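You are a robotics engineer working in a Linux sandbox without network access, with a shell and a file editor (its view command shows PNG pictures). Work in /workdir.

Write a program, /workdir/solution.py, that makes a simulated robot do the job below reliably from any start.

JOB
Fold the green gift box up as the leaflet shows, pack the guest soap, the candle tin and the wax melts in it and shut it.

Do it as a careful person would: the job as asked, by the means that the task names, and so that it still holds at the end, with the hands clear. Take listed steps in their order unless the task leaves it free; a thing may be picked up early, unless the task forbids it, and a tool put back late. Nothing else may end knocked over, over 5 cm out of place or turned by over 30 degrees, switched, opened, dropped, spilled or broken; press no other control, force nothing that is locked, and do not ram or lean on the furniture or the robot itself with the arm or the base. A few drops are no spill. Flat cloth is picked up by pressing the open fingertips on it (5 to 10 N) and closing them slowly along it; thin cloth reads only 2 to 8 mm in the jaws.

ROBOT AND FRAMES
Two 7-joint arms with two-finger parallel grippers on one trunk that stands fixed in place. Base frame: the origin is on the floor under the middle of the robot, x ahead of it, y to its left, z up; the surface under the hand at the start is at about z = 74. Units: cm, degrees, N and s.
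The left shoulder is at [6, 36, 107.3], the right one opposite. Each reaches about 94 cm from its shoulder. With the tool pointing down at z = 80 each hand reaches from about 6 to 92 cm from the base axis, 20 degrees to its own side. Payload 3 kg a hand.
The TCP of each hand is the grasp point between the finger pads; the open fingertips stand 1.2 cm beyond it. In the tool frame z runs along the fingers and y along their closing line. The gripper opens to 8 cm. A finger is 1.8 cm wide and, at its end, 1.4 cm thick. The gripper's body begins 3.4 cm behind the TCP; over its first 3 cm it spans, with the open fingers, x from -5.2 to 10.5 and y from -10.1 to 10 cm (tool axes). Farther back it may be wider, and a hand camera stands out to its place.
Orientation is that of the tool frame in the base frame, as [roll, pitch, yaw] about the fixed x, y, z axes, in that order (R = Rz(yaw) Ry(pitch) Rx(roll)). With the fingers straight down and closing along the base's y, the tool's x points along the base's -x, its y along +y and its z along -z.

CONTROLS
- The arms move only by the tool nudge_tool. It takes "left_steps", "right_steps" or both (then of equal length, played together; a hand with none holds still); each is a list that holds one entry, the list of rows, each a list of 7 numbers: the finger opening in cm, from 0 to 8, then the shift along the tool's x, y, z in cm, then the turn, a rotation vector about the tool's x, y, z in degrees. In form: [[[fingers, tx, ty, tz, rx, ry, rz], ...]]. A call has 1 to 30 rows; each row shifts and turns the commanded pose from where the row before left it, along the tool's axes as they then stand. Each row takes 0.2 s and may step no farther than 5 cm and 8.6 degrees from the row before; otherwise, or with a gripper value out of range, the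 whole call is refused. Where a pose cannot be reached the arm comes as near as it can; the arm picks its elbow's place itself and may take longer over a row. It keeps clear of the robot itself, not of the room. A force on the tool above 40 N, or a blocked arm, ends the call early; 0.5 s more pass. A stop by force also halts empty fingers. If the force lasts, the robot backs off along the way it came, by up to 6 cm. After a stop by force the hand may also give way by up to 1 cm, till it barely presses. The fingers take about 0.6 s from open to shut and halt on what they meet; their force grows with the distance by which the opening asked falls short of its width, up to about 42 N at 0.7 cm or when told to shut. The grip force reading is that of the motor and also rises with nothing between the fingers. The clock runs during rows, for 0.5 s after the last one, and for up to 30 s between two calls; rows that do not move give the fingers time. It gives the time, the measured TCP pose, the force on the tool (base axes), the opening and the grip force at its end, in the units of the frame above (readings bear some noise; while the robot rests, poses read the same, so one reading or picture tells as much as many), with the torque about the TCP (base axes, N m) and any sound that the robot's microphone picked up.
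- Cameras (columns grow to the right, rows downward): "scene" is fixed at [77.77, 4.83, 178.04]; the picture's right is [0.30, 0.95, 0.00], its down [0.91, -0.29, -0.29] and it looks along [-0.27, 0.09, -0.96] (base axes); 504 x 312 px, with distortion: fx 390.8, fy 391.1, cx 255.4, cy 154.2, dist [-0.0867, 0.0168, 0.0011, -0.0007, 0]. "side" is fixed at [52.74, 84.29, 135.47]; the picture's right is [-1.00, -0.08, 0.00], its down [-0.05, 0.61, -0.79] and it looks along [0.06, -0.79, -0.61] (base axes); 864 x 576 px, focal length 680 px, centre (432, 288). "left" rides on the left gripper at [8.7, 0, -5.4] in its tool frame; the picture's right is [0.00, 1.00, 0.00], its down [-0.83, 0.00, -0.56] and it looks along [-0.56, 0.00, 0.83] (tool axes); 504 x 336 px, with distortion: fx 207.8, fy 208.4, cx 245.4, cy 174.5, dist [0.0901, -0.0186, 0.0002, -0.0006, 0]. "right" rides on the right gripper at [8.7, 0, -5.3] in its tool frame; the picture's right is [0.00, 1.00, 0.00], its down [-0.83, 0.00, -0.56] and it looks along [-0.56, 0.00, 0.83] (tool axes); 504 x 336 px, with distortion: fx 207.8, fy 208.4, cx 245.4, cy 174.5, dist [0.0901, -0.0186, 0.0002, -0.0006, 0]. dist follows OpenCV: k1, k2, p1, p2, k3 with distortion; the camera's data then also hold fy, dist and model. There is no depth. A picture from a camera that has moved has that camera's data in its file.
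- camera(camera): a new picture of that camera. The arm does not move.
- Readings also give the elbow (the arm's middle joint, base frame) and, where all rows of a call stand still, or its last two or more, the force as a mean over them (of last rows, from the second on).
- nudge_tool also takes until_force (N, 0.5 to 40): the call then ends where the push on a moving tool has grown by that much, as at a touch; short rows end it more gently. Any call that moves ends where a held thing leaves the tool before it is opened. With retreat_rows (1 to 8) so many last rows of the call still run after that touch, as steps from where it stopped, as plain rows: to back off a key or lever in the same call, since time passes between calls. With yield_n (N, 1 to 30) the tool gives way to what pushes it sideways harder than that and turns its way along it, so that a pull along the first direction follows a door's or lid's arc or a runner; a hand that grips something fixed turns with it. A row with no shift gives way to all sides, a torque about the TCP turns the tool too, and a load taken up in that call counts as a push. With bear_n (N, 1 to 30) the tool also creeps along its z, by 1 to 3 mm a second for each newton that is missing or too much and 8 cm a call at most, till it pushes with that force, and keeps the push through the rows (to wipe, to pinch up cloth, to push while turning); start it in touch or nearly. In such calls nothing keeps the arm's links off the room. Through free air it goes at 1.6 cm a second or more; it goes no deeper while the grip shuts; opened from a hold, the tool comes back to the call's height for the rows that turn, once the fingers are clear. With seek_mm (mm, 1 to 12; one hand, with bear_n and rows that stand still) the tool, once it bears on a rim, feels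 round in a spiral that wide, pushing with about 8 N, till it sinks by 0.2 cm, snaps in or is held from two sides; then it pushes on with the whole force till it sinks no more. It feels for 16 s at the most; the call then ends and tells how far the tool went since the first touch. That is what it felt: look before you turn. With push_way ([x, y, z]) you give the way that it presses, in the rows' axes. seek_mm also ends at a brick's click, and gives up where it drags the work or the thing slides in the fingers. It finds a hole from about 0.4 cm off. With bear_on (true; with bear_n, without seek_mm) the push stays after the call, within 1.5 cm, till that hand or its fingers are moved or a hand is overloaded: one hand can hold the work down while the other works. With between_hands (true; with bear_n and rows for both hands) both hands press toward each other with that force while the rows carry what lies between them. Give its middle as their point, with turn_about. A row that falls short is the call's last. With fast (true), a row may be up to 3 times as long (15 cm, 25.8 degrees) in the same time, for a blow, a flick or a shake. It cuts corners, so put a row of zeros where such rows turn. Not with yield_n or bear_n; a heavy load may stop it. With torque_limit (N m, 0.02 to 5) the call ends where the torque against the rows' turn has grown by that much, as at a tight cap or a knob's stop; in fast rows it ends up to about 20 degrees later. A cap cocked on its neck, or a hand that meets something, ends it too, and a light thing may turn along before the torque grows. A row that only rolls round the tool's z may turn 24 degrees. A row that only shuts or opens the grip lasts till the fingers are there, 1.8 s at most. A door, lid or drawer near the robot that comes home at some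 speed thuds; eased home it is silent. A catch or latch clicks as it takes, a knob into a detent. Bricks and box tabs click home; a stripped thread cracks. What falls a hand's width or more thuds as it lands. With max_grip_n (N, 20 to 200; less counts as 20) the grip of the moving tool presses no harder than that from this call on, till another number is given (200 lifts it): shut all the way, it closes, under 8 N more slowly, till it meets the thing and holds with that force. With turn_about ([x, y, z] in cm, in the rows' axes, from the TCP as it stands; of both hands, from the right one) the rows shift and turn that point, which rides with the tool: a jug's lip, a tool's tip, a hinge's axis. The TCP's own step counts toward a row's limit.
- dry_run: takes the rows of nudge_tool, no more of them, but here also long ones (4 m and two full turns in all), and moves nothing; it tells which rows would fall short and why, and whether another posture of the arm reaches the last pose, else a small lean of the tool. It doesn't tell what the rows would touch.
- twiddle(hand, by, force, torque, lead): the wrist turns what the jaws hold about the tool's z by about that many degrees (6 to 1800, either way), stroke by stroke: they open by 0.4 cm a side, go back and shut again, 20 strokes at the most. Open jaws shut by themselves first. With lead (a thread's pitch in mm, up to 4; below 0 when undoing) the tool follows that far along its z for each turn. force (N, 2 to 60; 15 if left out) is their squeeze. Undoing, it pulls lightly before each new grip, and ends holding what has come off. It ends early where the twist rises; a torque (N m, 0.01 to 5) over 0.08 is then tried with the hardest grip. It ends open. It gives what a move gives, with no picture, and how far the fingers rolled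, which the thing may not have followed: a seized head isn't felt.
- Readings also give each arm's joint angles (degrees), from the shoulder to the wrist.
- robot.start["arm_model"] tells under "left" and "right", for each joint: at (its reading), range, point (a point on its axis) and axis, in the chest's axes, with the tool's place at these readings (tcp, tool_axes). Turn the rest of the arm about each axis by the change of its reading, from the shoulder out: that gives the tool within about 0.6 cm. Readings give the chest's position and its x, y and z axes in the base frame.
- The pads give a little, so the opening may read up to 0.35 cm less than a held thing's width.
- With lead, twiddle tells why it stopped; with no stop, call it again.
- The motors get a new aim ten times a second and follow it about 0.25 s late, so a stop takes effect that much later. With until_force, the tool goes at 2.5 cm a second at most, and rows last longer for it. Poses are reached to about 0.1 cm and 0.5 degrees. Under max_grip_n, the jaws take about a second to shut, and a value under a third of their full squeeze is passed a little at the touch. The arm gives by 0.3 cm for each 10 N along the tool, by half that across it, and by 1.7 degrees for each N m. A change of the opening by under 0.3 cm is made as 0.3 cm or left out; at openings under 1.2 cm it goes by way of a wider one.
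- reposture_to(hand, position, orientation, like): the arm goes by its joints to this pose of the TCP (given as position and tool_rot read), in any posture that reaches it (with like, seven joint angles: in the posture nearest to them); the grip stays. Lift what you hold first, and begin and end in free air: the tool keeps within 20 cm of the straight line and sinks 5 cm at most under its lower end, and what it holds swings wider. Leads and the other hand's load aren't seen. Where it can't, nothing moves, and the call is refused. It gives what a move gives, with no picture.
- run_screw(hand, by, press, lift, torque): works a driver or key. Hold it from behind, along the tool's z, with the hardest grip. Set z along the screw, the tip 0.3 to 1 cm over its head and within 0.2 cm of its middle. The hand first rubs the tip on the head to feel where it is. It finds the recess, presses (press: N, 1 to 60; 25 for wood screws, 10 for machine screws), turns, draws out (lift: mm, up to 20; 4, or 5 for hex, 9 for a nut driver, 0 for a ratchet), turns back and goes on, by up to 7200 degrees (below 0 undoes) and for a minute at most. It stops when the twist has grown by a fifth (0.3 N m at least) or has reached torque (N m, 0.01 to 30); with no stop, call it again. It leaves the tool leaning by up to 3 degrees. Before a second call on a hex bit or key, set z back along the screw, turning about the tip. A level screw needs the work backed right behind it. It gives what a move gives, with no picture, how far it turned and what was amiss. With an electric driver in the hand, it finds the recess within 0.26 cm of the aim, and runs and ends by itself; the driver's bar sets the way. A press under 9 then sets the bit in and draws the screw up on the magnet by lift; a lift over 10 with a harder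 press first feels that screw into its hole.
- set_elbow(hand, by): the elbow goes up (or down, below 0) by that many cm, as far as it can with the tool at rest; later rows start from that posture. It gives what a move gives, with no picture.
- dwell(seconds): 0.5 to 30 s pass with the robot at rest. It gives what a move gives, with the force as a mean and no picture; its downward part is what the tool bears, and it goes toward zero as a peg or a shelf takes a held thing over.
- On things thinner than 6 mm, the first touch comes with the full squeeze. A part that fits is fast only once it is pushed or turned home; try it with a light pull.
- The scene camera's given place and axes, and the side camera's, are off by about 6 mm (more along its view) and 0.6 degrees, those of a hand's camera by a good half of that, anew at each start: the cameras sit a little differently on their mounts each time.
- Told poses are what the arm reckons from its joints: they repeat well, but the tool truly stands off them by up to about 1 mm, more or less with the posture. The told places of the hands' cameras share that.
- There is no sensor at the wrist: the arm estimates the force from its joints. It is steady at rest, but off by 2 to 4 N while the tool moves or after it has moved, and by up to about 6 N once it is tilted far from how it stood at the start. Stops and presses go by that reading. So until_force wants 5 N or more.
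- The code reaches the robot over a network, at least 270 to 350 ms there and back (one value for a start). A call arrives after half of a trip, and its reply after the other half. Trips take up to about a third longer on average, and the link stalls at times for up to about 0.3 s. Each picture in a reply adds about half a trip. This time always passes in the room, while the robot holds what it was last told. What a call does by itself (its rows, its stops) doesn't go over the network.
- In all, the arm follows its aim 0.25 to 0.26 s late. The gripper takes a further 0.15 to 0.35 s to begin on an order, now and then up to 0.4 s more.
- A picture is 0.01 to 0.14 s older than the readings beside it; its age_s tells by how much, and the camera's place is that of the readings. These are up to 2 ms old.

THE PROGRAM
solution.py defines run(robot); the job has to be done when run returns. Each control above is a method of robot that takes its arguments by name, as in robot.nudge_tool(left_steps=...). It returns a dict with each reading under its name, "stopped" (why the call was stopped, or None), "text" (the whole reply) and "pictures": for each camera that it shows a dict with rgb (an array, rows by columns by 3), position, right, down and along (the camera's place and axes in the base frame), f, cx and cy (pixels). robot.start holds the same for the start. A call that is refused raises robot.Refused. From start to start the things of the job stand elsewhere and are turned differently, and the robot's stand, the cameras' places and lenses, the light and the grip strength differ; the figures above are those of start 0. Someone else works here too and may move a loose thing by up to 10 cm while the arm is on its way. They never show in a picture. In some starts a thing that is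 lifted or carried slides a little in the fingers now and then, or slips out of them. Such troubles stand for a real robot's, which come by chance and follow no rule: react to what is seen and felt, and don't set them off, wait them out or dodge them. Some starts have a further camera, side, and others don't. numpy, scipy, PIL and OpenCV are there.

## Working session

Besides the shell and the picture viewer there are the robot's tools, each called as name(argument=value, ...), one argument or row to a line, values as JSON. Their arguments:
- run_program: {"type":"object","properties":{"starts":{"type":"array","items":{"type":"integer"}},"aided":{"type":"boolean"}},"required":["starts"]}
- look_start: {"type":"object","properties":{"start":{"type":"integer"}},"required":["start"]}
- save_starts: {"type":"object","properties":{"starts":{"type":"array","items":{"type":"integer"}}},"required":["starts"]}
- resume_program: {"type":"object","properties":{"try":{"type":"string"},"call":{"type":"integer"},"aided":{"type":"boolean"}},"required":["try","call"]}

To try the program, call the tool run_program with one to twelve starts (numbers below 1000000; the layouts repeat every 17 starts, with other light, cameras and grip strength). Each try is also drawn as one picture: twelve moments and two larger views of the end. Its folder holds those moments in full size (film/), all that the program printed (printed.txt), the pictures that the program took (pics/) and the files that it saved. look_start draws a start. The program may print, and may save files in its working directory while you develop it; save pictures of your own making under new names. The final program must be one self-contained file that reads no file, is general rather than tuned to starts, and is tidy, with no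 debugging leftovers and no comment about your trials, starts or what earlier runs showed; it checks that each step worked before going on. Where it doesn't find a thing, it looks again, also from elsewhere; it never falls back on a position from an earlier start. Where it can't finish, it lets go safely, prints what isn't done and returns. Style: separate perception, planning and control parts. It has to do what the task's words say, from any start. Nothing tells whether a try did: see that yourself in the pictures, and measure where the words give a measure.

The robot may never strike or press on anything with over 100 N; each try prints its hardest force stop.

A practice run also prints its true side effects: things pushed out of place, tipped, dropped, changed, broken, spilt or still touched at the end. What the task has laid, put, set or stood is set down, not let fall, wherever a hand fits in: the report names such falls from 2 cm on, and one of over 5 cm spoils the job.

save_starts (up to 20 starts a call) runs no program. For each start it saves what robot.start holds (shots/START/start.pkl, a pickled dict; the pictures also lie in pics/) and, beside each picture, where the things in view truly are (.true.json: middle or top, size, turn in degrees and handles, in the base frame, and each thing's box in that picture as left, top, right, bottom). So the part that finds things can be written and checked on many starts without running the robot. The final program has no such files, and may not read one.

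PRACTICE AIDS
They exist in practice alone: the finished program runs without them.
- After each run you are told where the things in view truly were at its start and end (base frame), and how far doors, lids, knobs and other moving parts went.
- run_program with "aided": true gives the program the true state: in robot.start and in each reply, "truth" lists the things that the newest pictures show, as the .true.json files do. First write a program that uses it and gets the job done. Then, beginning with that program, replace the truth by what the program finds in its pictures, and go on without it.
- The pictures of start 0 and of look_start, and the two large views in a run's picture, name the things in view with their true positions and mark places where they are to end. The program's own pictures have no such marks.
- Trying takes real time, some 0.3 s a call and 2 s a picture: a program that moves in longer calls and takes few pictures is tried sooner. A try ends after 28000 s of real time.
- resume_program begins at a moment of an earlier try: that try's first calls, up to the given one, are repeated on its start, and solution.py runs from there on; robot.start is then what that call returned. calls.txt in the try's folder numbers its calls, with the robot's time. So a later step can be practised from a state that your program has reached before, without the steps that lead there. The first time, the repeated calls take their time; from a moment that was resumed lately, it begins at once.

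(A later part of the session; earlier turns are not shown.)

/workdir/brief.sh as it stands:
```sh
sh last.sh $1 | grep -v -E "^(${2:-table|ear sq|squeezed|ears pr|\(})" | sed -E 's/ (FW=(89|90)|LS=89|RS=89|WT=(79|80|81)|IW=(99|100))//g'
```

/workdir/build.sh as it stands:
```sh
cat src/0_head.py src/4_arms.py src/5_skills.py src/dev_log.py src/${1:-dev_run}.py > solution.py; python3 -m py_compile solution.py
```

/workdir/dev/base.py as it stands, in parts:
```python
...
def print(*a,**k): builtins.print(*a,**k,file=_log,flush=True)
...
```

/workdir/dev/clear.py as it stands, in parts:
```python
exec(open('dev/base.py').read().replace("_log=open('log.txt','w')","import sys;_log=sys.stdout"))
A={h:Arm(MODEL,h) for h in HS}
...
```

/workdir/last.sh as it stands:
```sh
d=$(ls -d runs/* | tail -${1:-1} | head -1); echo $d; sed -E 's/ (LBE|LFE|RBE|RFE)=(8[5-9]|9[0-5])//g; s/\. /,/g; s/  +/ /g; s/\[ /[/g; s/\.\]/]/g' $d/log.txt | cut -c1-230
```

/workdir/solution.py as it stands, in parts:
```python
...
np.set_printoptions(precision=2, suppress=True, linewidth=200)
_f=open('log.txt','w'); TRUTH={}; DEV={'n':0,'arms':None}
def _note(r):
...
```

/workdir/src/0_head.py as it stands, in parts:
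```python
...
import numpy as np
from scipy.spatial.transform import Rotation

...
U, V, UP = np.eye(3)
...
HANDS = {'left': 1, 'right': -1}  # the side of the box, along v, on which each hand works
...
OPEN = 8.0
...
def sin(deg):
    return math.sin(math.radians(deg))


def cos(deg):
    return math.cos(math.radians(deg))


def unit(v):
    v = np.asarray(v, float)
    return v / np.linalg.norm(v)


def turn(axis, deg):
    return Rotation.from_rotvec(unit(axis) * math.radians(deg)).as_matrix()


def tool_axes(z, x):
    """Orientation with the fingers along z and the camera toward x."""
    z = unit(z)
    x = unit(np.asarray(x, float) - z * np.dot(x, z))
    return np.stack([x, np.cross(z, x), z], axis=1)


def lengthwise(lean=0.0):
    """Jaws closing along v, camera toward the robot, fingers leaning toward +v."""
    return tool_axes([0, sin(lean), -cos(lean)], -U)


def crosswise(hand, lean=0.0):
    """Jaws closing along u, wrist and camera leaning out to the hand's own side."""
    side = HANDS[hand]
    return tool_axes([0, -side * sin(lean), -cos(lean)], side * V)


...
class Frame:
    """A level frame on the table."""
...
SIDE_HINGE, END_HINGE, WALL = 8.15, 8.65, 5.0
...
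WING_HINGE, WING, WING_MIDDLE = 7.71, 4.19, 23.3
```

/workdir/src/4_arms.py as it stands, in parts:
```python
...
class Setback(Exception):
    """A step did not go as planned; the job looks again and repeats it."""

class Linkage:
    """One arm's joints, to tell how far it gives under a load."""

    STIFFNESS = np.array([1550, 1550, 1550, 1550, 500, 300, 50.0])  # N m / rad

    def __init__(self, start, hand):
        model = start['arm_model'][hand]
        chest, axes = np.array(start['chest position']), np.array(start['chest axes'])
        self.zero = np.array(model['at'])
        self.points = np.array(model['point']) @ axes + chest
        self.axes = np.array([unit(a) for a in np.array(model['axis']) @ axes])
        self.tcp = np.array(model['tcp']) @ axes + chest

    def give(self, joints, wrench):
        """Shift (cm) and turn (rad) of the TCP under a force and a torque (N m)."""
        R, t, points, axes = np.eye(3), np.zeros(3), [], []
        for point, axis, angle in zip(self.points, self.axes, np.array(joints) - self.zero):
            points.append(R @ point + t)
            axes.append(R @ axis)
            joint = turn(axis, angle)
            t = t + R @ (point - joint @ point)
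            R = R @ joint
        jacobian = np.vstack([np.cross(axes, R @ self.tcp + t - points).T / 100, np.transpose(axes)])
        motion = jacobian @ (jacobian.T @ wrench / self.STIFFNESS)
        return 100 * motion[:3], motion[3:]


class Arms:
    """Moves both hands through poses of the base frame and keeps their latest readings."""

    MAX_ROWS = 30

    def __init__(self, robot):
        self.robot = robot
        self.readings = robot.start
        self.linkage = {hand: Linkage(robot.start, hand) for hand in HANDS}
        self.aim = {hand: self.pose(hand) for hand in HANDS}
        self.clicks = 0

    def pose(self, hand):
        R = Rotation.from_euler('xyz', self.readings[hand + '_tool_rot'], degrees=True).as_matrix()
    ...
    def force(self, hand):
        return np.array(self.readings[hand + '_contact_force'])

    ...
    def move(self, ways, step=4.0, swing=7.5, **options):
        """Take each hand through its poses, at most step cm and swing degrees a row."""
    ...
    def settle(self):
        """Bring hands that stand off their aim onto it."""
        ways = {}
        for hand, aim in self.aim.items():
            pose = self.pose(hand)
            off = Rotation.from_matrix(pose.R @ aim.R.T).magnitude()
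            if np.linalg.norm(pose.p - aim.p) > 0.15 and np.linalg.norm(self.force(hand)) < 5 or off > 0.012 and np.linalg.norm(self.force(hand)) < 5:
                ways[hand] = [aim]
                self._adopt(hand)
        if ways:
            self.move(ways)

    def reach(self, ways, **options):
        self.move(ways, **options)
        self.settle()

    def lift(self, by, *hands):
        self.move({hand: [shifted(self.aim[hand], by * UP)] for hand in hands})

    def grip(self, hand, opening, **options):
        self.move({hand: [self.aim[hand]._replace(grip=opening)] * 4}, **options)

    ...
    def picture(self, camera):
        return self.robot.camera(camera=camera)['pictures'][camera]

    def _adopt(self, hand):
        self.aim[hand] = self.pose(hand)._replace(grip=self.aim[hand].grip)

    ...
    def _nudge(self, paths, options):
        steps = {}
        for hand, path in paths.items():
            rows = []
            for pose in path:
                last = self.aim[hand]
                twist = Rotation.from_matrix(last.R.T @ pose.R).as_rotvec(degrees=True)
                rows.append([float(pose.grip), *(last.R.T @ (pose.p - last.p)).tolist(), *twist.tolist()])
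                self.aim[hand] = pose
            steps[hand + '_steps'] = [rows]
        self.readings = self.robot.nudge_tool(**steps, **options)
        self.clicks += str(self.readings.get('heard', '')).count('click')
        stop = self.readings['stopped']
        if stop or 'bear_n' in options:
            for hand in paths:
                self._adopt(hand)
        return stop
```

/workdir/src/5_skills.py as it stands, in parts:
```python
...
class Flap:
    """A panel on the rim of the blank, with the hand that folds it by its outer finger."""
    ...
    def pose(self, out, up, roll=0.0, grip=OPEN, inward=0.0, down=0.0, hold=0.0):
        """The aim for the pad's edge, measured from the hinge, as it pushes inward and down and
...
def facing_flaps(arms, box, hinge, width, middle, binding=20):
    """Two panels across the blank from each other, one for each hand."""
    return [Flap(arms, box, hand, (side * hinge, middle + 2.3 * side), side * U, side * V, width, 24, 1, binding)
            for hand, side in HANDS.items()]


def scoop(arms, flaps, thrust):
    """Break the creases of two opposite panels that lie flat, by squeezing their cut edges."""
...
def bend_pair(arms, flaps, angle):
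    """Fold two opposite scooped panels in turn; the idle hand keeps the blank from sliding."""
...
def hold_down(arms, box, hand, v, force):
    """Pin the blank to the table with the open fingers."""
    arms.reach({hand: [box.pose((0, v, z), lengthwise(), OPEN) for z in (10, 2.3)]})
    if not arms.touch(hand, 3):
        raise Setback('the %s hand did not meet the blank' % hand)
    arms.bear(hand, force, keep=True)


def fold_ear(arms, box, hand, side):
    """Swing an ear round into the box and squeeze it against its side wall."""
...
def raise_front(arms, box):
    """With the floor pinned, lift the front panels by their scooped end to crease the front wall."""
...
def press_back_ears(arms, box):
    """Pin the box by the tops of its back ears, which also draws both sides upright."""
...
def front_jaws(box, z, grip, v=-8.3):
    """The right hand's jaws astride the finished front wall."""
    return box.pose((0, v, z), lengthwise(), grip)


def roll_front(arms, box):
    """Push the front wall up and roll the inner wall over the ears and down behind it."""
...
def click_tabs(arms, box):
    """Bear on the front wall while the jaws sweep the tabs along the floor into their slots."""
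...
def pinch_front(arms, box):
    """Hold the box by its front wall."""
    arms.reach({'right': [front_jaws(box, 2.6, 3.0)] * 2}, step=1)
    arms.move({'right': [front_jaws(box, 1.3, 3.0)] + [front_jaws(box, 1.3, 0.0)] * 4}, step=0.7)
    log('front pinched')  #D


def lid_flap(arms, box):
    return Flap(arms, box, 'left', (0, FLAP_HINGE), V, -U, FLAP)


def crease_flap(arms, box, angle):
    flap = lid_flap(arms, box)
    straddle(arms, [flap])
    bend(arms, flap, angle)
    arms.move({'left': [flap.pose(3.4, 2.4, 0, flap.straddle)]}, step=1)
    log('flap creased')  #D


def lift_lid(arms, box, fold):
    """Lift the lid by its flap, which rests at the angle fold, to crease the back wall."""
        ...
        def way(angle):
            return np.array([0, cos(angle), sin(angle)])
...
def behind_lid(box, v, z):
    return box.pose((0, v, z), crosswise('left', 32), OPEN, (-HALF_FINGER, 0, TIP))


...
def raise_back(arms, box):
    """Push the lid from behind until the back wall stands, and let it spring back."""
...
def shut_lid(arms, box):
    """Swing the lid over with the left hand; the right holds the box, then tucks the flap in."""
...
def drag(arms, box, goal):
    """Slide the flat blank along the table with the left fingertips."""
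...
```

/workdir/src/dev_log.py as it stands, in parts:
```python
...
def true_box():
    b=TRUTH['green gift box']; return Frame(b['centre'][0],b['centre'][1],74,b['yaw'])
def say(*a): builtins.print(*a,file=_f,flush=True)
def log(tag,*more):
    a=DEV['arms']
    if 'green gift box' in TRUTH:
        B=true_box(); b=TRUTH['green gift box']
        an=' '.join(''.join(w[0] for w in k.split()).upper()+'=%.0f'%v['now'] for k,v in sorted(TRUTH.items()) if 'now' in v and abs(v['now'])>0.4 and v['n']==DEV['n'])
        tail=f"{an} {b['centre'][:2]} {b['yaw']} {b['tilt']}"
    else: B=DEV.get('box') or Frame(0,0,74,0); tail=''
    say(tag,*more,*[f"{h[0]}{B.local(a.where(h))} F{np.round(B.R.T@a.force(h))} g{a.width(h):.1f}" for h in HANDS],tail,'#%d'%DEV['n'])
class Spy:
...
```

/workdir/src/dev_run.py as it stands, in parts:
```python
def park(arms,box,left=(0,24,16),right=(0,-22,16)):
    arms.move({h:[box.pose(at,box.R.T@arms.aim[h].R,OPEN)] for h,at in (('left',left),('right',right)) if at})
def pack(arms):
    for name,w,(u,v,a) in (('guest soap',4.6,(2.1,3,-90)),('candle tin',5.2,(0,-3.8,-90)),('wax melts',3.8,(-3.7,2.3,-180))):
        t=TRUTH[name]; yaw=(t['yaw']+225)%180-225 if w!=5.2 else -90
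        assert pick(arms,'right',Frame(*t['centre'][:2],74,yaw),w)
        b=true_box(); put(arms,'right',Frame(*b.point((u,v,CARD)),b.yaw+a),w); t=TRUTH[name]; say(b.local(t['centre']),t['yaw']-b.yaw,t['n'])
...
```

```bash
cd /workdir && cut -c1-400 runs/072*/log.txt | sed -E 's/ (LBE|LFE|RBE|RFE)=(8[5-9]|9[0-5])//g'
```

```text
n {'left': 8} l[0.03 8.89 2.26] F[-1.  1.  1.] g8.0 r[ -0.01 -15.66   8.15] F[0. 0. 2.] g8.0 IW=21 LS=76 RLW=90 RS=78 [50.4, 4.8] 9.0 0 #1
n {'left': 12} l[0.04 9.05 0.34] F[-1.  1.  1.] g8.0 r[  0.01 -15.58   8.15] F[0. 0. 2.] g8.0 IW=21 LS=76 RLW=90 RS=78 [50.4, 4.7] 9.0 0 #2
n {'left': 6} l[0.04 9.05 0.32] F[-6.  3. 20.] g8.0 r[ -0.02 -15.58   8.17] F[0. 0. 2.] g8.0 IW=21 LS=76 RLW=90 RS=78 [50.4, 4.7] 9.0 0 #3
n {'right': 4} l[0.05 9.04 0.32] F[-7.  3. 20.] g8.0 r[ -0.03 -17.04   3.28] F[1. 0. 1.] g6.0 IW=21 LS=76 RLW=90 RS=78 [50.4, 4.7] 9.0 0 #4
clock: 252.4 | left_position: [49.03, 13.64, 75.52] | left_tool_rot: [-180.0, 0.1, -170.9] | left_contact_force: [-7.4, 1.8, 20.3] | left_still pressing with: 20 | left_torque: [-0.27, -0.12, 0.1] | left_grip_width: 8.0 | left_grip_force: 0.1 | left_joint angles: [-84.6, -57.9, 119.8, 130.4, 79.9, 48.2, -13.3] | left_elbow: [10.4, 6.51, 120.59] | r
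OFF right [ 0.16 -0.93 -0.21] [  2.1  27.   30.  129.9  21.8  20.3  -0.5]  #5
n {'right': 30} l[0.04 8.94 0.32] F[-6.  3. 20.] g8.0 r[ 0.01 -8.71  7.86] F[-2. -3.  3.] g6.0 FW=51 IW=47 LS=76 RLW=90 RS=78 WT=12 [50.4, 4.8] 9.0 0 #5
clock: 259.1 | left_position: [49.04, 13.64, 75.52] | left_tool_rot: [-180.0, 0.1, -170.9] | left_contact_force: [-6.4, 2.2, 19.7] | left_still pressing with: 20 | left_torque: [-0.24, -0.1, 0.12] | left_grip_width: 8.0 | left_grip_force: 0.2 | left_joint angles: [-84.6, -57.9, 119.8, 130.4, 79.9, 48.2, -13.3] | left_elbow: [10.4, 6.51, 120.59] | r
OFF right [ 0.44 -2.75 -0.77] [  2.1  27.   30.  129.9  21.8  20.3  -0.5]  #6
n {'right': 4} l[0.04 8.94 0.32] F[-6.  3. 20.] g8.0 r[ 0.01 -8.71  7.86] F[-2. -3.  3.] g6.0 FW=51 IW=47 LS=76 RLW=90 RS=78 WT=12 [50.4, 4.8] 9.0 0 #6
clock: 260.1 | left_position: [49.04, 13.64, 75.52] | left_tool_rot: [-180.0, 0.1, -170.9] | left_contact_force: [-6.4, 2.0, 19.5] | left_still pressing with: 20 | left_torque: [-0.25, -0.11, 0.12] | left_grip_width: 8.0 | left_grip_force: 0.1 | left_joint angles: [-84.6, -57.9, 119.8, 130.4, 79.9, 48.2, -13.3] | left_elbow: [10.4, 6.51, 120.59] | 
front up l[0.04 8.94 0.32] F[-6.  3. 20.] g8.0 r[ 0.01 -8.71  7.86] F[-2. -3.  3.] g6.0 FW=51 IW=47 LS=76 RLW=90 RS=78 WT=12 [50.4, 4.8] 9.0 0 #6
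OFF right [ 0.37 -2.68 -0.87] [ -0.2  16.   24.  134.6  10.5  28.3   5. ]  #7
n {'right': 12} l[0.04 8.94 0.32] F[-7.  3. 20.] g8.0 r[ -0.05 -17.78  11.75] F[ 1.  1. -0.] g6.0 FW=24 IW=24 LS=76 RLW=90 RS=78 WT=1 [50.4, 4.8] 9.0 0 #7
clock: 263.3 | left_position: [49.04, 13.64, 75.52] | left_tool_rot: [-180.0, 0.1, -170.9] | left_contact_force: [-7.0, 2.2, 20.5] | left_still pressing with: 20 | left_torque: [-0.23, -0.09, 0.14] | left_grip_width: 8.0 | left_grip_force: 0.0 | left_joint angles: [-84.6, -57.9, 119.8, 130.4, 79.9, 48.2, -13.3] | left_elbow: [10.4, 6.51, 120.59] | 
n {'left': 3} l[0.01 8.98 9.58] F[-2.  1.  0.] g8.0 r[  0.   -17.77  11.72] F[0. 1. 0.] g6.0 FW=24 IW=24 LS=76 RLW=90 RS=78 WT=1 [50.4, 4.8] 9.0 0 #8
front l[0.01 8.98 9.58] F[-2.  1.  0.] g8.0 r[  0.   -17.77  11.72] F[0. 1. 0.] g6.0 FW=24 IW=24 LS=76 RLW=90 RS=78 WT=1 [50.4, 4.8] 9.0 0 #8
```

```bash
cd /workdir && sed -i "s/say(arms.readings\['text'\]\[:330\].*/say({k:v for k,v in arms.readings.items() if not k.startswith(('left_','right_','chest','truth','text','pictures'))}, arms.readings['text'][arms.readings['text'].find('chest axes'):][:700].replace('\\\\n',' | '))/" src/t1.py && sed -i 's/    raise_front(arms,B()); log(.front.)/    b=B(); arms.move({"right":[shifted(arms.aim["right"],3*b.way(V))]},step=.5)/' src/t1.py && cat src/t1.py && sh build.sh t1
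```

```text
def run(robot):
    robot=Spy(robot); arms=Arms(robot); B=true_box
    old=arms._nudge
    def nn(paths,options):
        st=old(paths,options); log('n',{h:len(p) for h,p in paths.items()}); 
        if 'right' in paths: say({k:v for k,v in arms.readings.items() if not k.startswith(('left_','right_','chest','truth','text','pictures'))}, arms.readings['text'][arms.readings['text'].find('chest axes'):][:700].replace('\n',' | '))
        return st
    arms._nudge=nn
    b=B(); arms.move({"right":[shifted(arms.aim["right"],3*b.way(V))]},step=.5)
```

resume_program(
  try="072_start6",
  call=112,
  aided=true,
)

```text
start 6: the program ran to its end; ended at 260 s after 1 calls; force stops 0; side effects: gift set is still touched; gift set inner is still touched; gift set back is still touched; gift set lid is still touched; picture: runs/073_start6/film.png
truly, at the start (base frame, cm): green gift box middle [58.0, -5.0, 74.1], turned -2.0 degrees; guest soap middle [44.0, -22.3, 75.1], turned -26.0 degrees; green gift box inside top [58.0, -4.8, 74.3], turned -2.0 degrees; candle tin middle [64.4, -35.8, 75.1], turned -15.0 degrees; wax melts middle [46.7, -32.6, 75.0], turned 111.0 degrees; green gift box back wall middle [58.5, 6.2, 74.1], turned to -0.0 degrees (shut 90.0, open 0.0); green gift box right back ear middle [69.1, 5.7, 74.1], turned to 0.0 degrees (shut 90.0, open 0.0); green gift box right side middle [68.7, -5.4, 74.1], turned to -0.0 degrees (shut 90.0, open 0.0); green gift box lid middle [58.9, 16.8, 74.1], turned to 0.0 degrees (shut 90.0, open 0.0); green gift box left back ear middle [47.8, 6.6, 74.1], turned to 0.0 degrees (shut 90.0, open 0.0); green gift box right lid wing middle [68.6, 16.7, 74.1], turned to 0.0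 degrees (shut 90.0, open 0.0); green gift box left side middle [47.4, -4.5, 74.1], turned to -0.0 degrees (shut 90.0, open 0.0); green gift box left lid wing middle [49.3, 17.6, 74.1], turned to 0.0 degrees (shut 90.0, open 0.0); green gift box front wall middle [57.5, -16.2, 74.1], turned to -0.0 degrees (shut 90.0, open 0.0); gift box leaflet middle [89.5, 11.9, 87.3], turned -103.0 degrees; green gift box right front ear middle [68.2, -16.7, 74.1], turned to -0.0 degrees (shut 90.0, open 0.0)
truly, at the end (base frame, cm): green gift box middle [50.4, 4.8, 74.1], turned 9.0 degrees; guest soap middle [44.0, -22.3, 75.1], turned -25.0 degrees; green gift box inside top [50.4, 4.9, 74.3], turned 9.0 degrees; candle tin middle [64.4, -35.8, 75.1], turned -15.0 degrees; green gift box back wall middle [48.6, 15.8, 74.1], turned to -0.0 degrees (shut 90.0, open 0.0); green gift box inner wall middle [52.2, -6.3, 81.0], turned to 47.4 degrees (shut 90.0, open 0.0); green gift box wall top middle [52.4, -7.1, 78.3], turned to 12.5 degrees (shut 90.0, open 0.0); green gift box right back ear middle [55.0, 14.0, 77.2], turned to 87.4 degrees (shut 90.0, open 0.0); green gift box left back ear middle [43.1, 12.1, 77.3], turned to 88.7 degrees (shut 90.0, open 0.0); green gift box front wall middle [52.1, -5.4, 76.1], turned to 50.9 degrees (shut 90.0, open 0.0); green gift box left front ear middle [45.9, -4.5, 77.3], turned to 88.2 degrees (shut 90.0, open 0.0); green gift box right front ear middle [57.5, -2.6, 77.2], turned to 88.3 degrees (shut 90.0, open 0.0); green gift box right side middle [59.0, 6.2, 76.6], turned to 77.6 degrees (shut 90.0, open 0.0); green gift box left side middle [41.8, 3.3, 76.6], turned to 75.5 degrees (shut 90.0, open 0.0); green gift box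 lid middle [46.9, 26.3, 74.1], turned to 0.0 degrees (shut 90.0, open 0.0); green gift box right lid wing middle [54.5, 27.9, 76.1], turned to 90.4 degrees (shut 90.0, open 0.0)
truly, parts that move: green gift box back wall turns from 90 (shut) to 0 (open) degrees: -0 at the start, -0 to -0 on the way, -0 at the end; green gift box right back ear turns from 90 (shut) to 0 (open) degrees: 0 at the start, 0 to 87.4 on the way, 87.4 at the end; green gift box right side turns from 90 (shut) to 0 (open) degrees: -0 at the start, -0 to 77.6 on the way, 77.6 at the end; green gift box lid turns from 90 (shut) to 0 (open) degrees: 0 at the start, 0 to 0 on the way, 0 at the end; green gift box left back ear turns from 90 (shut) to 0 (open) degrees: 0 at the start, 0 to 88.7 on the way, 88.7 at the end; green gift box right lid wing turns from 90 (shut) to 0 (open) degrees: 0 at the start, 0 to 90.4 on the way, 90.4 at the end; green gift box left side turns from 90 (shut) to 0 (open) degrees: -0 at the start, -0 to 75.5 on the way, 75.5 at the end; green gift box left lid wing turns from 90 (shut) to 0 (open) degrees: 0 at the start, 0 to 89.9 on the way, 89.9 at the end
```

```bash
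cd /workdir && cut -c1-900 runs/073*/log.txt
```

```text
OFF right [ 0.47 -2.96  0.  ] [  2.1  27.   30.  129.9  21.8  20.3  -0.5]  #1
n {'right': 6} l[0.05 8.96 0.33] F[-6.  3. 20.] g8.0 r[-0.03 -8.7   7.86] F[-2. -3.  3.] g6.0 FW=51 IW=47 LFE=88 LS=76 RBE=87 RFE=88 RLW=90 RS=78 WT=12 [50.4, 4.8] 9.0 0 #1
{'stopped': None, 'clock': 260.1, 'right hand out of reach, approached as far as the arm can': 'row 1 (row 1: the arm would meet the other arm; short by 0.5 cm and 0.0 degrees)', "right joints allow a turn about the tool's z of": [0.0, 0.0]} chest axes: [[1.0, 0.0, 0.0005], [0.0, 1.0, 0.0001], [-0.0005, -0.0001, 1.0]]
```

View /workdir/runs/073_start6/film.png

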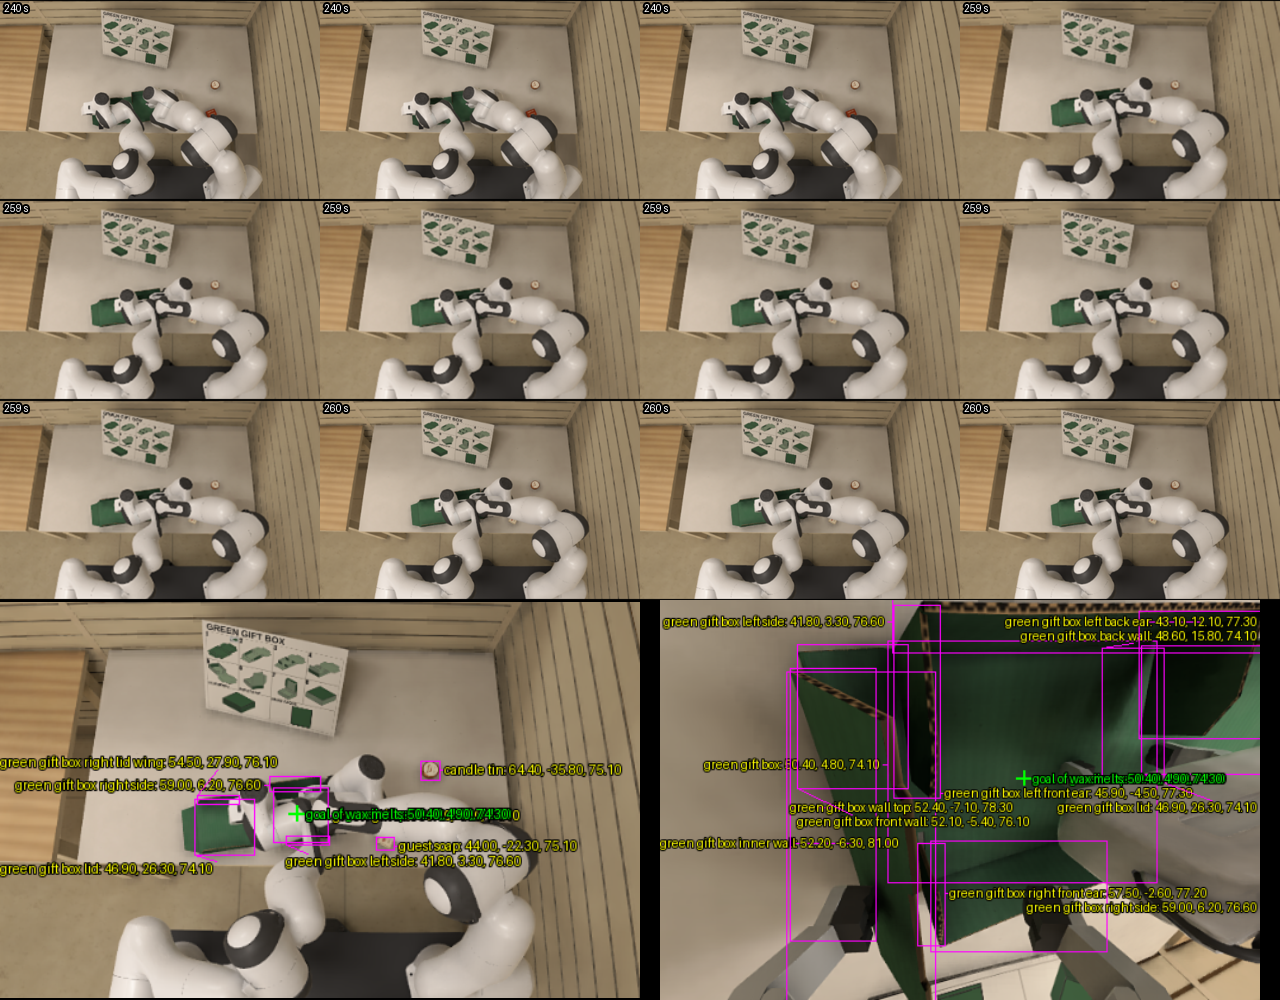

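```bash
cd /workdir && python3 - <<'EOF'
p='src/4_arms.py'; s=open(p).read()
s=s.replace('''            if np.linalg.norm(pose.p - aim.p) > 0.15 and np.linalg.norm(self.force(hand)) < 5 or off > 0.012 and np.linalg.norm(self.force(hand)) < 5:
''','''            astray = np.linalg.norm(pose.p - aim.p) > 0.15 or off > 0.012
            if astray and np.linalg.norm(self.force(hand)) < 5:
''')
s=s.replace('''    def lift(self, by, *hands):''','''    def stand(self, hand, pose):
        """Go to a pose in free air with the elbow up and out, where it is in no one's way."""
        side, (x, y, _) = HANDS[hand], pose.p - self.linkage[hand].points[0]
        heading = math.degrees(math.atan2(-side * y, x))
        yaw = (side * math.degrees(math.atan2(-pose.R[1, 0], -pose.R[0, 0])) + 250) % 360 - 250
        try:
            self.readings = self.robot.reposture_to(
                hand=hand, position=pose.p.tolist(), like=[heading - 45, 28, 45, 125, 20, 45, heading + yaw],
                orientation=Rotation.from_matrix(pose.R).as_euler('xyz', degrees=True).tolist())
        except self.robot.Refused as refusal:
            log('REFUSED %s' % refusal)  #D
            return self.move({hand: [pose]})
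        self._adopt(hand)
        if self.readings['stopped']:
            raise Setback(self.readings['stopped'])

    def lift(self, by, *hands):''')
s=s.replace('''        stop = self.readings['stopped']
        if stop or''','''        short = [f'{key}: {why}' for key, why in self.readings.items() if 'out of reach' in key]
        stop = self.readings['stopped'] or ', '.join(short)
        if stop or''')
open(p,'w').write(s)
p='src/dev_log.py'; s=open(p).read()
s=s.replace("MODEL={","""def post(a): say('   Q',*[f"{np.array(a.readings[h+'_joint angles']).round().astype(int).tolist()} e{np.array(a.readings[h+'_elbow']).round().astype(int).tolist()}" for h in HANDS],a.readings['clock'])
SHOTS=[]
def shoot(a,tag,cams=('left','right','scene')):
    pics={c:a.picture(c) for c in cams}; SHOTS.append(dict(tag=tag,pics=pics,truth={k:dict(v) for k,v in TRUTH.items()},n=DEV['n'],readings={k:v for k,v in a.readings.items() if k not in('pictures','truth')})); pickle.dump(SHOTS,open('shots.pkl','wb'))
MODEL={""",1)
open(p,'w').write(s)
p='src/dev_run.py'; s=open(p).read()
a=s.index("def run(robot)")
s=s[:a]+'''def view(arms,tag,l=(-7,17,20),r=(-7,-12,20),lc=False,rc=False):
    post(arms); b=true_box()
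    for h,at,c in (('right',r,rc),('left',l,lc)):
        if at: arms.stand(h,b.pose(at,crosswise(h) if c else lengthwise(),OPEN))
    post(arms); log('view'); shoot(arms,tag)
def run(robot):
    robot=Spy(robot); arms=Arms(robot); B=true_box
    wings=lambda:facing_flaps(arms,B(),WING_HINGE,WING,WING_MIDDLE)
    sides=lambda:facing_flaps(arms,B(),SIDE_HINGE,WALL,-2,55)
    def s0():
        goal=Frame(49,6,74,3); view(arms,'start')
        for _ in range(3):
            if np.linalg.norm(B().origin-goal.origin)<1.5 and abs(B().yaw-goal.yaw)<3: break
            drag(arms,B(),goal); log('dragged')
        view(arms,'flat'); view(arms,'flat2',(4,30,18),(-4,8,18),1,1)
        scoop(arms,wings(),24); shoot(arms,'wings scooped')
    def s1(): bend_pair(arms,wings(),164)
    def s2():
        view(arms,'wings',(6,12,16),(-6,-10,16),1,1); scoop(arms,sides(),23); shoot(arms,'sides scooped'); bend_pair(arms,sides(),148)
    def s3():
        view(arms,'sides',(0,19,16),(-3,-16,16),1,0)
        hold_down(arms,B(),'right',-11,15)
        for s in (-1,1): fold_ear(arms,B(),'left',s); log('ear')
        arms.lift(10,'right'); view(arms,'back ears',(-3,19,16),(0,-16,16),0,1); hold_down(arms,B(),'left',12.5,15)
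        for s in (-1,1): fold_ear(arms,B(),'right',s); log('ear')
        park(arms,B(),None,(0,-18,14)); arms.lift(10,'left')
    def s4():
        view(arms,'ears',(-5,24,18),(-5,-14,18))
        b=B(); scoop(arms,[lid_flap(arms,b),Flap(arms,b,'right',(0,-14.1),-V,-U,5.0,gain=1.2)],24)
        view(arms,'ends scooped',(-5,20,18),(-5,-14,18))
        raise_front(arms,B()); log('front')
    def s5():
        view(arms,'front',(0,14,18),(-5,-16,18),1,0)
        press_back_ears(arms,B()); roll_front(arms,B()); arms.lift(8,'left')
        if not click_tabs(arms,B()): raise Setback('tabs')
        arms.grip('right',3); arms.lift(9,'right')
    def s6():
        view(arms,'tabs',(-5,24,18),(-5,-8,18))
        pinch_front(arms,B()); crease_flap(arms,B(),120)
        lift_lid(arms,B(),62); shoot(arms,'lid lifted'); raise_back(arms,B())
        arms.grip('right',4); arms.lift(9,'right'); arms.move({'left':[behind_lid(B(),36,12),behind_lid(B(),36,26)]}); log('ready')
    def s7():
        view(arms,'open',(-8,24,28),(-5,-10,18)); pack(arms)
    def s8():
        view(arms,'packed',(0,36,26),(0,-14,16),1,1); arms.move({'left':[behind_lid(B(),36,9),behind_lid(B(),28,7)]}); shut_lid(arms,B()); robot.dwell(seconds=10); log('wait'); view(arms,'shut')
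    try:
        for i,s in enumerate((s0,s1,s2,s3,s4,s5,s6,s7,s8)):
            if i>=FIRST: say('== stage',i,'#%d'%DEV['n']); s()
    except Setback as e: say('SETBACK',e); log('at'); post(arms)
FIRST=0
'''
open(p,'w').write(s)
p='src/5_skills.py'; s=open(p).read()
s=s.replace("""    arms.reach({'right': [front_jaws(box, 2.6, 3.0)] * 2}, step=1)
    arms.move({'right': [front_jaws(box, 1.3, 3.0)] + [front_jaws(box, 1.3, 0.0)] * 4}, step=0.7)""","""    arms.reach({'right': [front_jaws(box, 12, 3.5), front_jaws(box, 6.5, 3.5)]})
    arms.move({'right': [front_jaws(box, 1.3, 3.5)] + [front_jaws(box, 1.3, 0.0)] * 4}, step=1)""")
open(p,'w').write(s)
EOF
sh build.sh
```

```text
(no output)
```

run_program(
  starts=[6],
  aided=true,
)

```text
start 6: the program ran to its end; ended at 38 s after 23 calls; force stops 1, the hardest at 40 N; side effects: none; picture: runs/074_start6/film.png
truly, at the start (base frame, cm): green gift box middle [58.0, -5.0, 74.1], turned -2.0 degrees; guest soap middle [44.0, -22.3, 75.1], turned -26.0 degrees; green gift box inside top [58.0, -4.8, 74.3], turned -2.0 degrees; candle tin middle [64.4, -35.8, 75.1], turned -15.0 degrees; wax melts middle [46.7, -32.6, 75.0], turned 111.0 degrees; green gift box back wall middle [58.5, 6.2, 74.1], turned to -0.0 degrees (shut 90.0, open 0.0); green gift box right back ear middle [69.1, 5.7, 74.1], turned to 0.0 degrees (shut 90.0, open 0.0); green gift box right side middle [68.7, -5.4, 74.1], turned to -0.0 degrees (shut 90.0, open 0.0); green gift box lid middle [58.9, 16.8, 74.1], turned to 0.0 degrees (shut 90.0, open 0.0); green gift box left back ear middle [47.8, 6.6, 74.1], turned to 0.0 degrees (shut 90.0, open 0.0); green gift box right lid wing middle [68.6, 16.7, 74.1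], turned to 0.0 degrees (shut 90.0, open 0.0); green gift box left side middle [47.4, -4.5, 74.1], turned to -0.0 degrees (shut 90.0, open 0.0); green gift box left lid wing middle [49.3, 17.6, 74.1], turned to 0.0 degrees (shut 90.0, open 0.0); green gift box front wall middle [57.5, -16.2, 74.1], turned to -0.0 degrees (shut 90.0, open 0.0); gift box leaflet middle [89.5, 11.9, 87.3], turned -103.0 degrees; green gift box right front ear middle [68.2, -16.7, 74.1], turned to -0.0 degrees (shut 90.0, open 0.0)
truly, at the end (base frame, cm): green gift box middle [49.1, 5.5, 74.2], turned 2.0 degrees; guest soap middle [43.9, -22.3, 75.1], turned -25.0 degrees; green gift box inside top [49.1, 5.6, 74.3], turned 2.0 degrees; candle tin middle [64.4, -35.8, 75.1], turned -15.0 degrees; wax melts middle [46.7, -32.6, 75.0], turned 111.0 degrees; green gift box back wall middle [48.6, 16.6, 74.2], turned to -0.0 degrees (shut 90.0, open 0.0); green gift box left back ear middle [38.0, 16.1, 74.2], turned to 0.1 degrees (shut 90.0, open 0.0); green gift box left lid wing middle [38.5, 27.2, 74.2], turned to 0.1 degrees (shut 90.0, open 0.0); green gift box left side middle [38.5, 5.0, 74.2], turned to 0.1 degrees (shut 90.0, open 0.0); green gift box lid middle [48.2, 27.3, 74.1], turned to 0.0 degrees (shut 90.0, open 0.0); green gift box right back ear middle [59.3, 17.0, 74.2], turned to 0.0 degrees (shut 90.0, open 0.0); green gift box right side middle [59.8, 5.9, 74.2], turned to 0.1 degrees (shut 90.0, open 0.0); green gift box lid flap middle [47.7, 37.4, 74.2], turned to 0.0 degrees (shut 90.0, open 0.0); green gift box front wall middle [49.6, -5.7, 74.2], turned to 0.0 degrees (shut 90.0, open 0.0); green gift box right lid wing middle [57.8, 28.0, 74.2], turned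 to 0.1 degrees (shut 90.0, open 0.0); green gift box left front ear middle [39.0, -6.2, 74.2], turned to 0.0 degrees (shut 90.0, open 0.0)
truly, parts that move: green gift box back wall turns from 90 (shut) to 0 (open) degrees: -0 at the start, -0 to -0 on the way, -0 at the end; green gift box right back ear turns from 90 (shut) to 0 (open) degrees: 0 at the start, 0 to 0 on the way, 0 at the end; green gift box right side turns from 90 (shut) to 0 (open) degrees: -0 at the start, -0 to 0.1 on the way, 0.1 at the end; green gift box lid turns from 90 (shut) to 0 (open) degrees: 0 at the start, 0 to 0 on the way, 0 at the end; green gift box left back ear turns from 90 (shut) to 0 (open) degrees: 0 at the start, 0 to 0.1 on the way, 0.1 at the end; green gift box right lid wing turns from 90 (shut) to 0 (open) degrees: 0 at the start, 0 to 0.1 on the way, 0.1 at the end; green gift box left side turns from 90 (shut) to 0 (open) degrees: -0 at the start, -0 to 0.1 on the way, 0.1 at the end; green gift box left lid wing turns from 90 (shut) to 0 (open) degrees: 0 at the start, 0 to 0.1 on the way, 0.1 at the end
```

```bash
cd /workdir && sh brief.sh 1 'table|ear|squeezed|\(|scoop (6|12|18|24|30|36)|view|stop|short|bent'
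```

```text
runs/074_start6
== stage 0 #0
 Q [26, 18, 5, 101, -2, 61, 32] e[21, 28, 135] [-18, -12, 0, 142, 0, 49, -18] e[8, -36, 140] 0.0
 Q [0, 4, 27, 133, -3, 43, 27] e[16, 32, 138] [1, -1, 23, 139, 0, 42, 25] e[13, -33, 139] 4.0
OFF left [-0.31 0.28 -0.82] [0.9 11.2 26.1 143.2 -10.9 27, 39.9] #10
dragged l[-2.39 9.75 10.52] F[-1, 0,-0] g8.0 r[0.3 -20.64 19.98] F[-0, 1,-0] g8.0 [49.9, 3.9] 1.0 0 #10
OFF left [-0.31 0.28 -0.82] [10.4 29.6 16.9 132.9 -23.9 20.6 49.2] #11
dragged l[-0.43 6.84 10.69] F[-1, 0,-0] g8.0 r[0.69 -22.27 19.98] F[1, 1,-0] g8.0 [49.1, 5.5] 2.0 0 #16
 Q [2, 13, 26, 140, -11, 29, 40] e[20, 32, 136] [1, -1, 23, 139, 0, 42, 25] e[13, -33, 139] 27.7
 Q [20, -18, 2, 158, 1, 40, 22] e[4, 36, 140] [9, -4, 30, 142, 3, 42, 35] e[10, -31, 139] 31.2
 Q [20, -18, 2, 158, 1, 40, 22] e[4, 36, 140] [9, -4, 30, 142, 3, 42, 35] e[10, -31, 139] 31.2
REFUSED it found no way there; nothing moved l[-7.04 16.94 19.96] F[-1, 0, 1] g8.0 r[-7, -11.96 19.99] F[1,-1,-1] g8.0 [49.1, 5.5] 2.0 0 #21
STOP stopped in row 13 (right hand): the force on the tool passed its limit at 40 N (the readings are from after the stop) (hand on the other arm); the commanded pose is now the measured one #22
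SETBACK stopped in row 13 (right hand): the force on the tool passed its limit at 40 N (the readings are from after the stop) (hand on the other arm); the commanded pose is now the measured one
at l[-7.13 17.89 19.58] F[-1, 2, 0] g8.0 r[-3.3 7.12 18.29] F[0,-0,-1] g8.0 [49.1, 5.5] 2.0 0 #22
 Q [20, -19, -2, 160, 6, 37, 16] e[4, 37, 140] [2, 31, 51, 113, -26, 44, -27] e[26, -29, 132] 37.5
```

```bash
cd /workdir && python3 - <<'EOF'
p='src/4_arms.py'; s=open(p).read()
a=s.index("class Linkage"); b=s.index("class Arms")
s=s[:a]+'''class Linkage:
    """One arm's joints: which posture suits a pose, and how far the arm gives under a load."""

    STIFFNESS = np.array([1550, 1550, 1550, 1550, 500, 300, 50.0])  # N m / rad
    ELBOW_OUT = 25

    def __init__(self, start, hand):
        model = start['arm_model'][hand]
        chest, axes = np.array(start['chest position']), np.array(start['chest axes'])
        self.side, self.zero, self.range = HANDS[hand], np.array(model['at']), np.array(model['range'])
        self.points = np.array(model['point']) @ axes + chest
        self.axes = np.array([unit(a) for a in np.array(model['axis']) @ axes])
        self.tcp = np.array(model['tcp']) @ axes + chest
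        self.tool = (np.array(model['tool_axes']) @ axes).T

    def chain(self, joints):
        """The TCP, the tool's axes, and a point and the axis of each joint."""
        R, t, points, axes = np.eye(3), np.zeros(3), [], []
        for point, axis, angle in zip(self.points, self.axes, np.array(joints) - self.zero):
            points.append(R @ point + t)
            axes.append(R @ axis)
            joint = turn(axis, angle)
            t = t + R @ (point - joint @ point)
            R = R @ joint
        return R @ self.tcp + t, R @ self.tool, np.array(points), np.array(axes)

    def posture(self, pose):
        """Joint angles for a pose with the elbow up and a little out, in no one's way."""

        def miss(joints):
            tcp, tool, points, _ = self.chain(joints)
            outward = self.side * unit(np.cross(UP, points[4] - points[0]))
            elbow = unit(np.cross(np.cross(points[4] - points[0], points[3] - points[0]), points[4] - points[0]))
            return np.r_[tcp - pose.p, 20 * (tool - pose.R).ravel(), 5 * (elbow @ outward - sin(self.ELBOW_OUT))]

        x, y, _ = pose.p - self.points[0]
        heading = math.degrees(math.atan2(-self.side * y, x))
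        yaw = (self.side * math.degrees(math.atan2(-pose.R[1, 0], -pose.R[0, 0])) + 250) % 360 - 250
        seed = np.clip([heading - 45, 28, 45, 125, 20, 45, heading + yaw], *(self.range + [1, -1]).T)
        return least_squares(miss, seed, bounds=self.range.T, max_nfev=25).x

    def give(self, joints, wrench):
        """Shift (cm) and turn (rad) of the TCP under a force and a torque (N m)."""
        tcp, _, points, axes = self.chain(joints)
        jacobian = np.vstack([np.cross(axes, tcp - points).T / 100, axes.T])
        motion = jacobian @ (jacobian.T @ wrench / self.STIFFNESS)
        return 100 * motion[:3], motion[3:]


'''+s[b:]
a=s.index("    def stand("); b=s.index("    def lift(")
s=s[:a]+'''    def stand(self, hand, pose):
        """Go to a pose through free air and take up the arm's usual posture there."""
        self.move({hand: [pose]})
        try:
            self.readings = self.robot.reposture_to(
                hand=hand, position=pose.p.tolist(), like=self.linkage[hand].posture(pose).tolist(),
                orientation=Rotation.from_matrix(pose.R).as_euler('xyz', degrees=True).tolist())
        except self.robot.Refused:
            log('REFUSED')  #D
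            return
        self._adopt(hand)
        if self.readings['stopped']:
            raise Setback(self.readings['stopped'])

'''+s[b:]
open(p,'w').write(s)
p='src/0_head.py'; s=open(p).read()
s=s.replace("from scipy.spatial","from scipy.optimize import least_squares\nfrom scipy.spatial")
open(p,'w').write(s)
EOF
sh build.sh; cat > dev/load.py <<'EOF'
import sys,time
exec(open('/workdir/solution.py').read().replace("open('log.txt','w')","sys.stdout"))
EOF
python3 - <<'EOF'
exec(open('/workdir/dev/load.py').read())
b=Frame(49,6,74,3)
for out in (15,25,40):
  Linkage.ELBOW_OUT=out; print(out)
  for h,at,R in (('left',(-5,22,18),lengthwise()),('left',(9,25,1),crosswise('left',24)),('left',(9,0,1),crosswise('left',24)),('left',(0,30,1),lengthwise()),('left',(0,30,4),crosswise('left',32)),('right',(-5,-14,18),lengthwise()),('right',(-9,22,1),crosswise('right',24)),('right',(-9,-4,1),crosswise('right',24)),('right',(0,-15,1),lengthwise()),('right',(0,-8,6),crosswise('right',38)),('right',(0,-8,6),lengthwise(22))):
    L=Linkage(MODEL,h); P=b.pose(at,R,8); t=time.time(); q=L.posture(P); c=L.chain(q)
    w=np.array([20,0,0,0,0,0.]) if R[0,0]>-.5 else np.array([0,20,0,0,0,0.])
    print(h,at,q.round(),c[2][3].round(),'err %.2f'%np.linalg.norm(c[0]-P.p),'give',L.give(q,w)[0],'%.2fs'%(time.time()-t))
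EOF
```

```text
15
left (-5, 22, 18) [ 55. -21. -46. 158. -24.  39.  33.] [  7.  44. 139.] err 0.00 give [-0.07  0.4  -0.14] 0.03s
left (9, 25, 1) [ -27.   33.   27.  132.   28.   20. -118.] [ 29.  43. 130.] err 0.00 give [0.7  0.28 0.4 ] 0.01s
left (9, 0, 1) [  5.  40.  23. 120.  31.  14. -95.] [ 32.  30. 127.] err 0.00 give [0.92 0.37 0.48] 0.01s
left (0, 30, 1) [-43.  28.  32. 146. -56.  18.  44.] [ 24.  47. 132.] err 0.00 give [-0.    0.73 -0.03] 0.02s
left (0, 30, 4) [ -50.   23.   40.  147.   41.   26. -138.] [ 22.  47. 134.] err 0.00 give [0.55 0.28 0.23] 0.01s
right (-5, -14, 18) [-52.  15.  87. 140. -23.  41.  49.] [ 18. -38. 138.] err 0.00 give [-0.05  0.64  0.24] 0.02s
right (-9, 22, 1) [ 44.  52.  19. 100.   3.  10. -42.] [ 25. -13. 121.] err 0.00 give [ 1.26 -0.24  0.37] 0.01s
right (-9, -4, 1) [  23.   33.   28.  133.   73.    3. -121.] [ 26. -24. 130.] err 0.00 give [ 0.93 -0.29  0.31] 0.02s
right (0, -15, 1) [  0.  34.  27. 130. -38.  24.  56.] [ 30. -32. 129.] err 0.00 give [-0.08  0.86  0.26] 0.02s
right (0, -8, 6) [   4.   30.   31.  129.   71.   20. -131.] [ 27. -30. 131.] err 0.00 give [ 0.83 -0.42  0.28] 0.02s
right (0, -8, 6) [  4.  29.  32. 133.  23.  12.   6.] [ 27. -30. 132.] err 0.00 give [-0.26  0.63  0.19] 0.02s
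25
left (-5, 22, 18) [ 69. -28. -61. 157. -37.  44.  42.] [  9.  49. 137.] err 0.00 give [-0.05  0.45 -0.14] 0.04s
left (9, 25, 1) [-44.  40.  40. 133.  -1.  17. -97.] [ 28.  50. 128.] err 0.00 give [0.72 0.25 0.38] 0.02s
left (9, 0, 1) [-11.  45.  35. 122.  -5.  11. -68.] [ 34.  36. 125.] err 0.00 give [0.9  0.3  0.47] 0.02s
left (0, 30, 1) [-58.  34.  46. 144. -69.  26.  52.] [ 23.  52. 130.] err 0.00 give [ 0.    0.8  -0.07] 0.03s
left (0, 30, 4) [ -67.   31.   53.  149.   20.   21. -122.] [ 20.  52. 132.] err 0.00 give [0.58 0.3  0.21] 0.02s
right (-5, -14, 18) [-53.  25.  88. 139. -36.  46.  58.] [ 21. -42. 136.] err 0.00 give [-0.07  0.65  0.26] 0.03s
right (-9, 22, 1) [ 32.  56.  29.  99. -31.  13. -18.] [ 30. -16. 119.] err 0.00 give [ 1.18 -0.27  0.28] 0.02s
right (-9, -4, 1) [  6.  37.  39. 140.  30.  -5. -87.] [ 30. -28. 129.] err 0.01 give [ 1.03 -0.19  0.34] 0.03s
right (0, -15, 1) [-14.  40.  40. 128. -54.  31.  66.] [ 32. -37. 127.] err 0.00 give [-0.14  0.87  0.26] 0.03s
right (0, -8, 6) [ -11.   36.   46.  131.   58.   12. -124.] [ 30. -35. 130.] err 0.00 give [ 0.87 -0.43  0.25] 0.03s
right (0, -8, 6) [-14.  37.  44. 133. -19.  11.  37.] [ 30. -36. 129.] err 0.00 give [-0.2   0.64  0.25] 0.02s
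40
left (-5, 22, 18) [ 80. -41. -72. 155. -52.  53.  53.] [ 10.  56. 133.] err 0.00 give [-0.01  0.5  -0.14] 0.04s
left (9, 25, 1) [-60.  52.  51. 131. -40.  24. -69.] [ 25.  57. 123.] err 0.00 give [0.64 0.16 0.37] 0.03s
left (9, 0, 1) [-27.  57.  47. 118. -49.  19. -37.] [ 35.  44. 120.] err 0.00 give [0.75 0.27 0.37] 0.03s
left (0, 30, 1) [-72.  47.  58. 143. -80.  39.  57.] [ 21.  58. 126.] err 0.00 give [ 0.02  0.82 -0.13] 0.04s
left (0, 30, 4) [-83.  46.  59. 148. -25.  22. -90.] [ 16.  60. 126.] err 0.00 give [0.61 0.24 0.24] 0.03s
right (-5, -14, 18) [-53.  39.  89. 137. -51.  55.  68.] [ 25. -47. 132.] err 0.00 give [-0.12  0.64  0.27] 0.02s
right (-9, 22, 1) [ 20.  65.  43.  96. -59.  22.  -2.] [ 33. -20. 115.] err 0.00 give [ 1.14 -0.3   0.18] 0.02s
right (-9, -4, 1) [  5.  38.  41. 140.  34.  -6. -91.] [ 30. -28. 128.] err 0.13 give [ 1.02 -0.21  0.33] 0.04s
right (0, -15, 1) [-27.  51.  54. 126. -69.  42.  73.] [ 34. -43. 123.] err 0.00 give [-0.19  0.86  0.28] 0.04s
right (0, -8, 6) [-29.  49.  55. 136. -10.   3. -72.] [ 33. -43. 124.] err 0.00 give [ 0.93 -0.31  0.29] 0.03s
right (0, -8, 6) [-29.  50.  55. 129. -55.  21.  62.] [ 33. -43. 124.] err 0.00 give [-0.23  0.67  0.33] 0.03s
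```

```bash
cd /workdir && python3 - <<'EOF'
p='src/4_arms.py'; s=open(p).read()
s=s.replace("ELBOW_OUT = 25","ELBOW_OUT = 20")
s=s.replace("""        self.points = np.array(model['point'])""","""        self.range[1, 0] = 3  # one of the shoulder's two ways to each elbow place
        self.points = np.array(model['point'])""")
open(p,'w').write(s)
p='src/dev_run.py'; s=open(p).read()
a=s.index("def view("); b=s.index("def run(robot)")
s=s[:a]+'''def view(arms,tag,l=(-2,22,20),r=(-2,-12,20),lc=False,rc=False):
    post(arms); b=true_box()
    for h,at,c in (('right',r,rc),('left',l,lc)):
        if at: arms.stand(h,b.pose(at,crosswise(h) if c else tool_axes([-sin(10),0,-cos(10)],-U),OPEN))
    post(arms); log('view'); shoot(arms,tag)
'''+s[b:]
s=s.replace("view(arms,'flat2',(4,30,18),(-4,8,18),1,1)","view(arms,'flat2',(2,30,20),(-2,-8,20),1,1); b=B(); arms.move({'left':[b.pose((8,30,14),crosswise('left',24),8)],'right':[b.pose((-8,17,14),crosswise('right',24),8)]})")
s=s.replace(",(-5,24,18),(-5,-14,18))",")").replace(",(-5,20,18),(-5,-14,18))",")").replace(",(-5,24,18),(-5,-8,18))",")").replace("(-8,24,28),(-5,-10,18)","(-2,24,28)").replace("(-5,-16,18),1,0","(-2,-16,18),1,0")
s=s.replace("view(arms,'start')","view(arms,'start',r=(-2,-20,20))")
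open(p,'w').write(s)
EOF
sh build.sh
```

```text
(no output)
```

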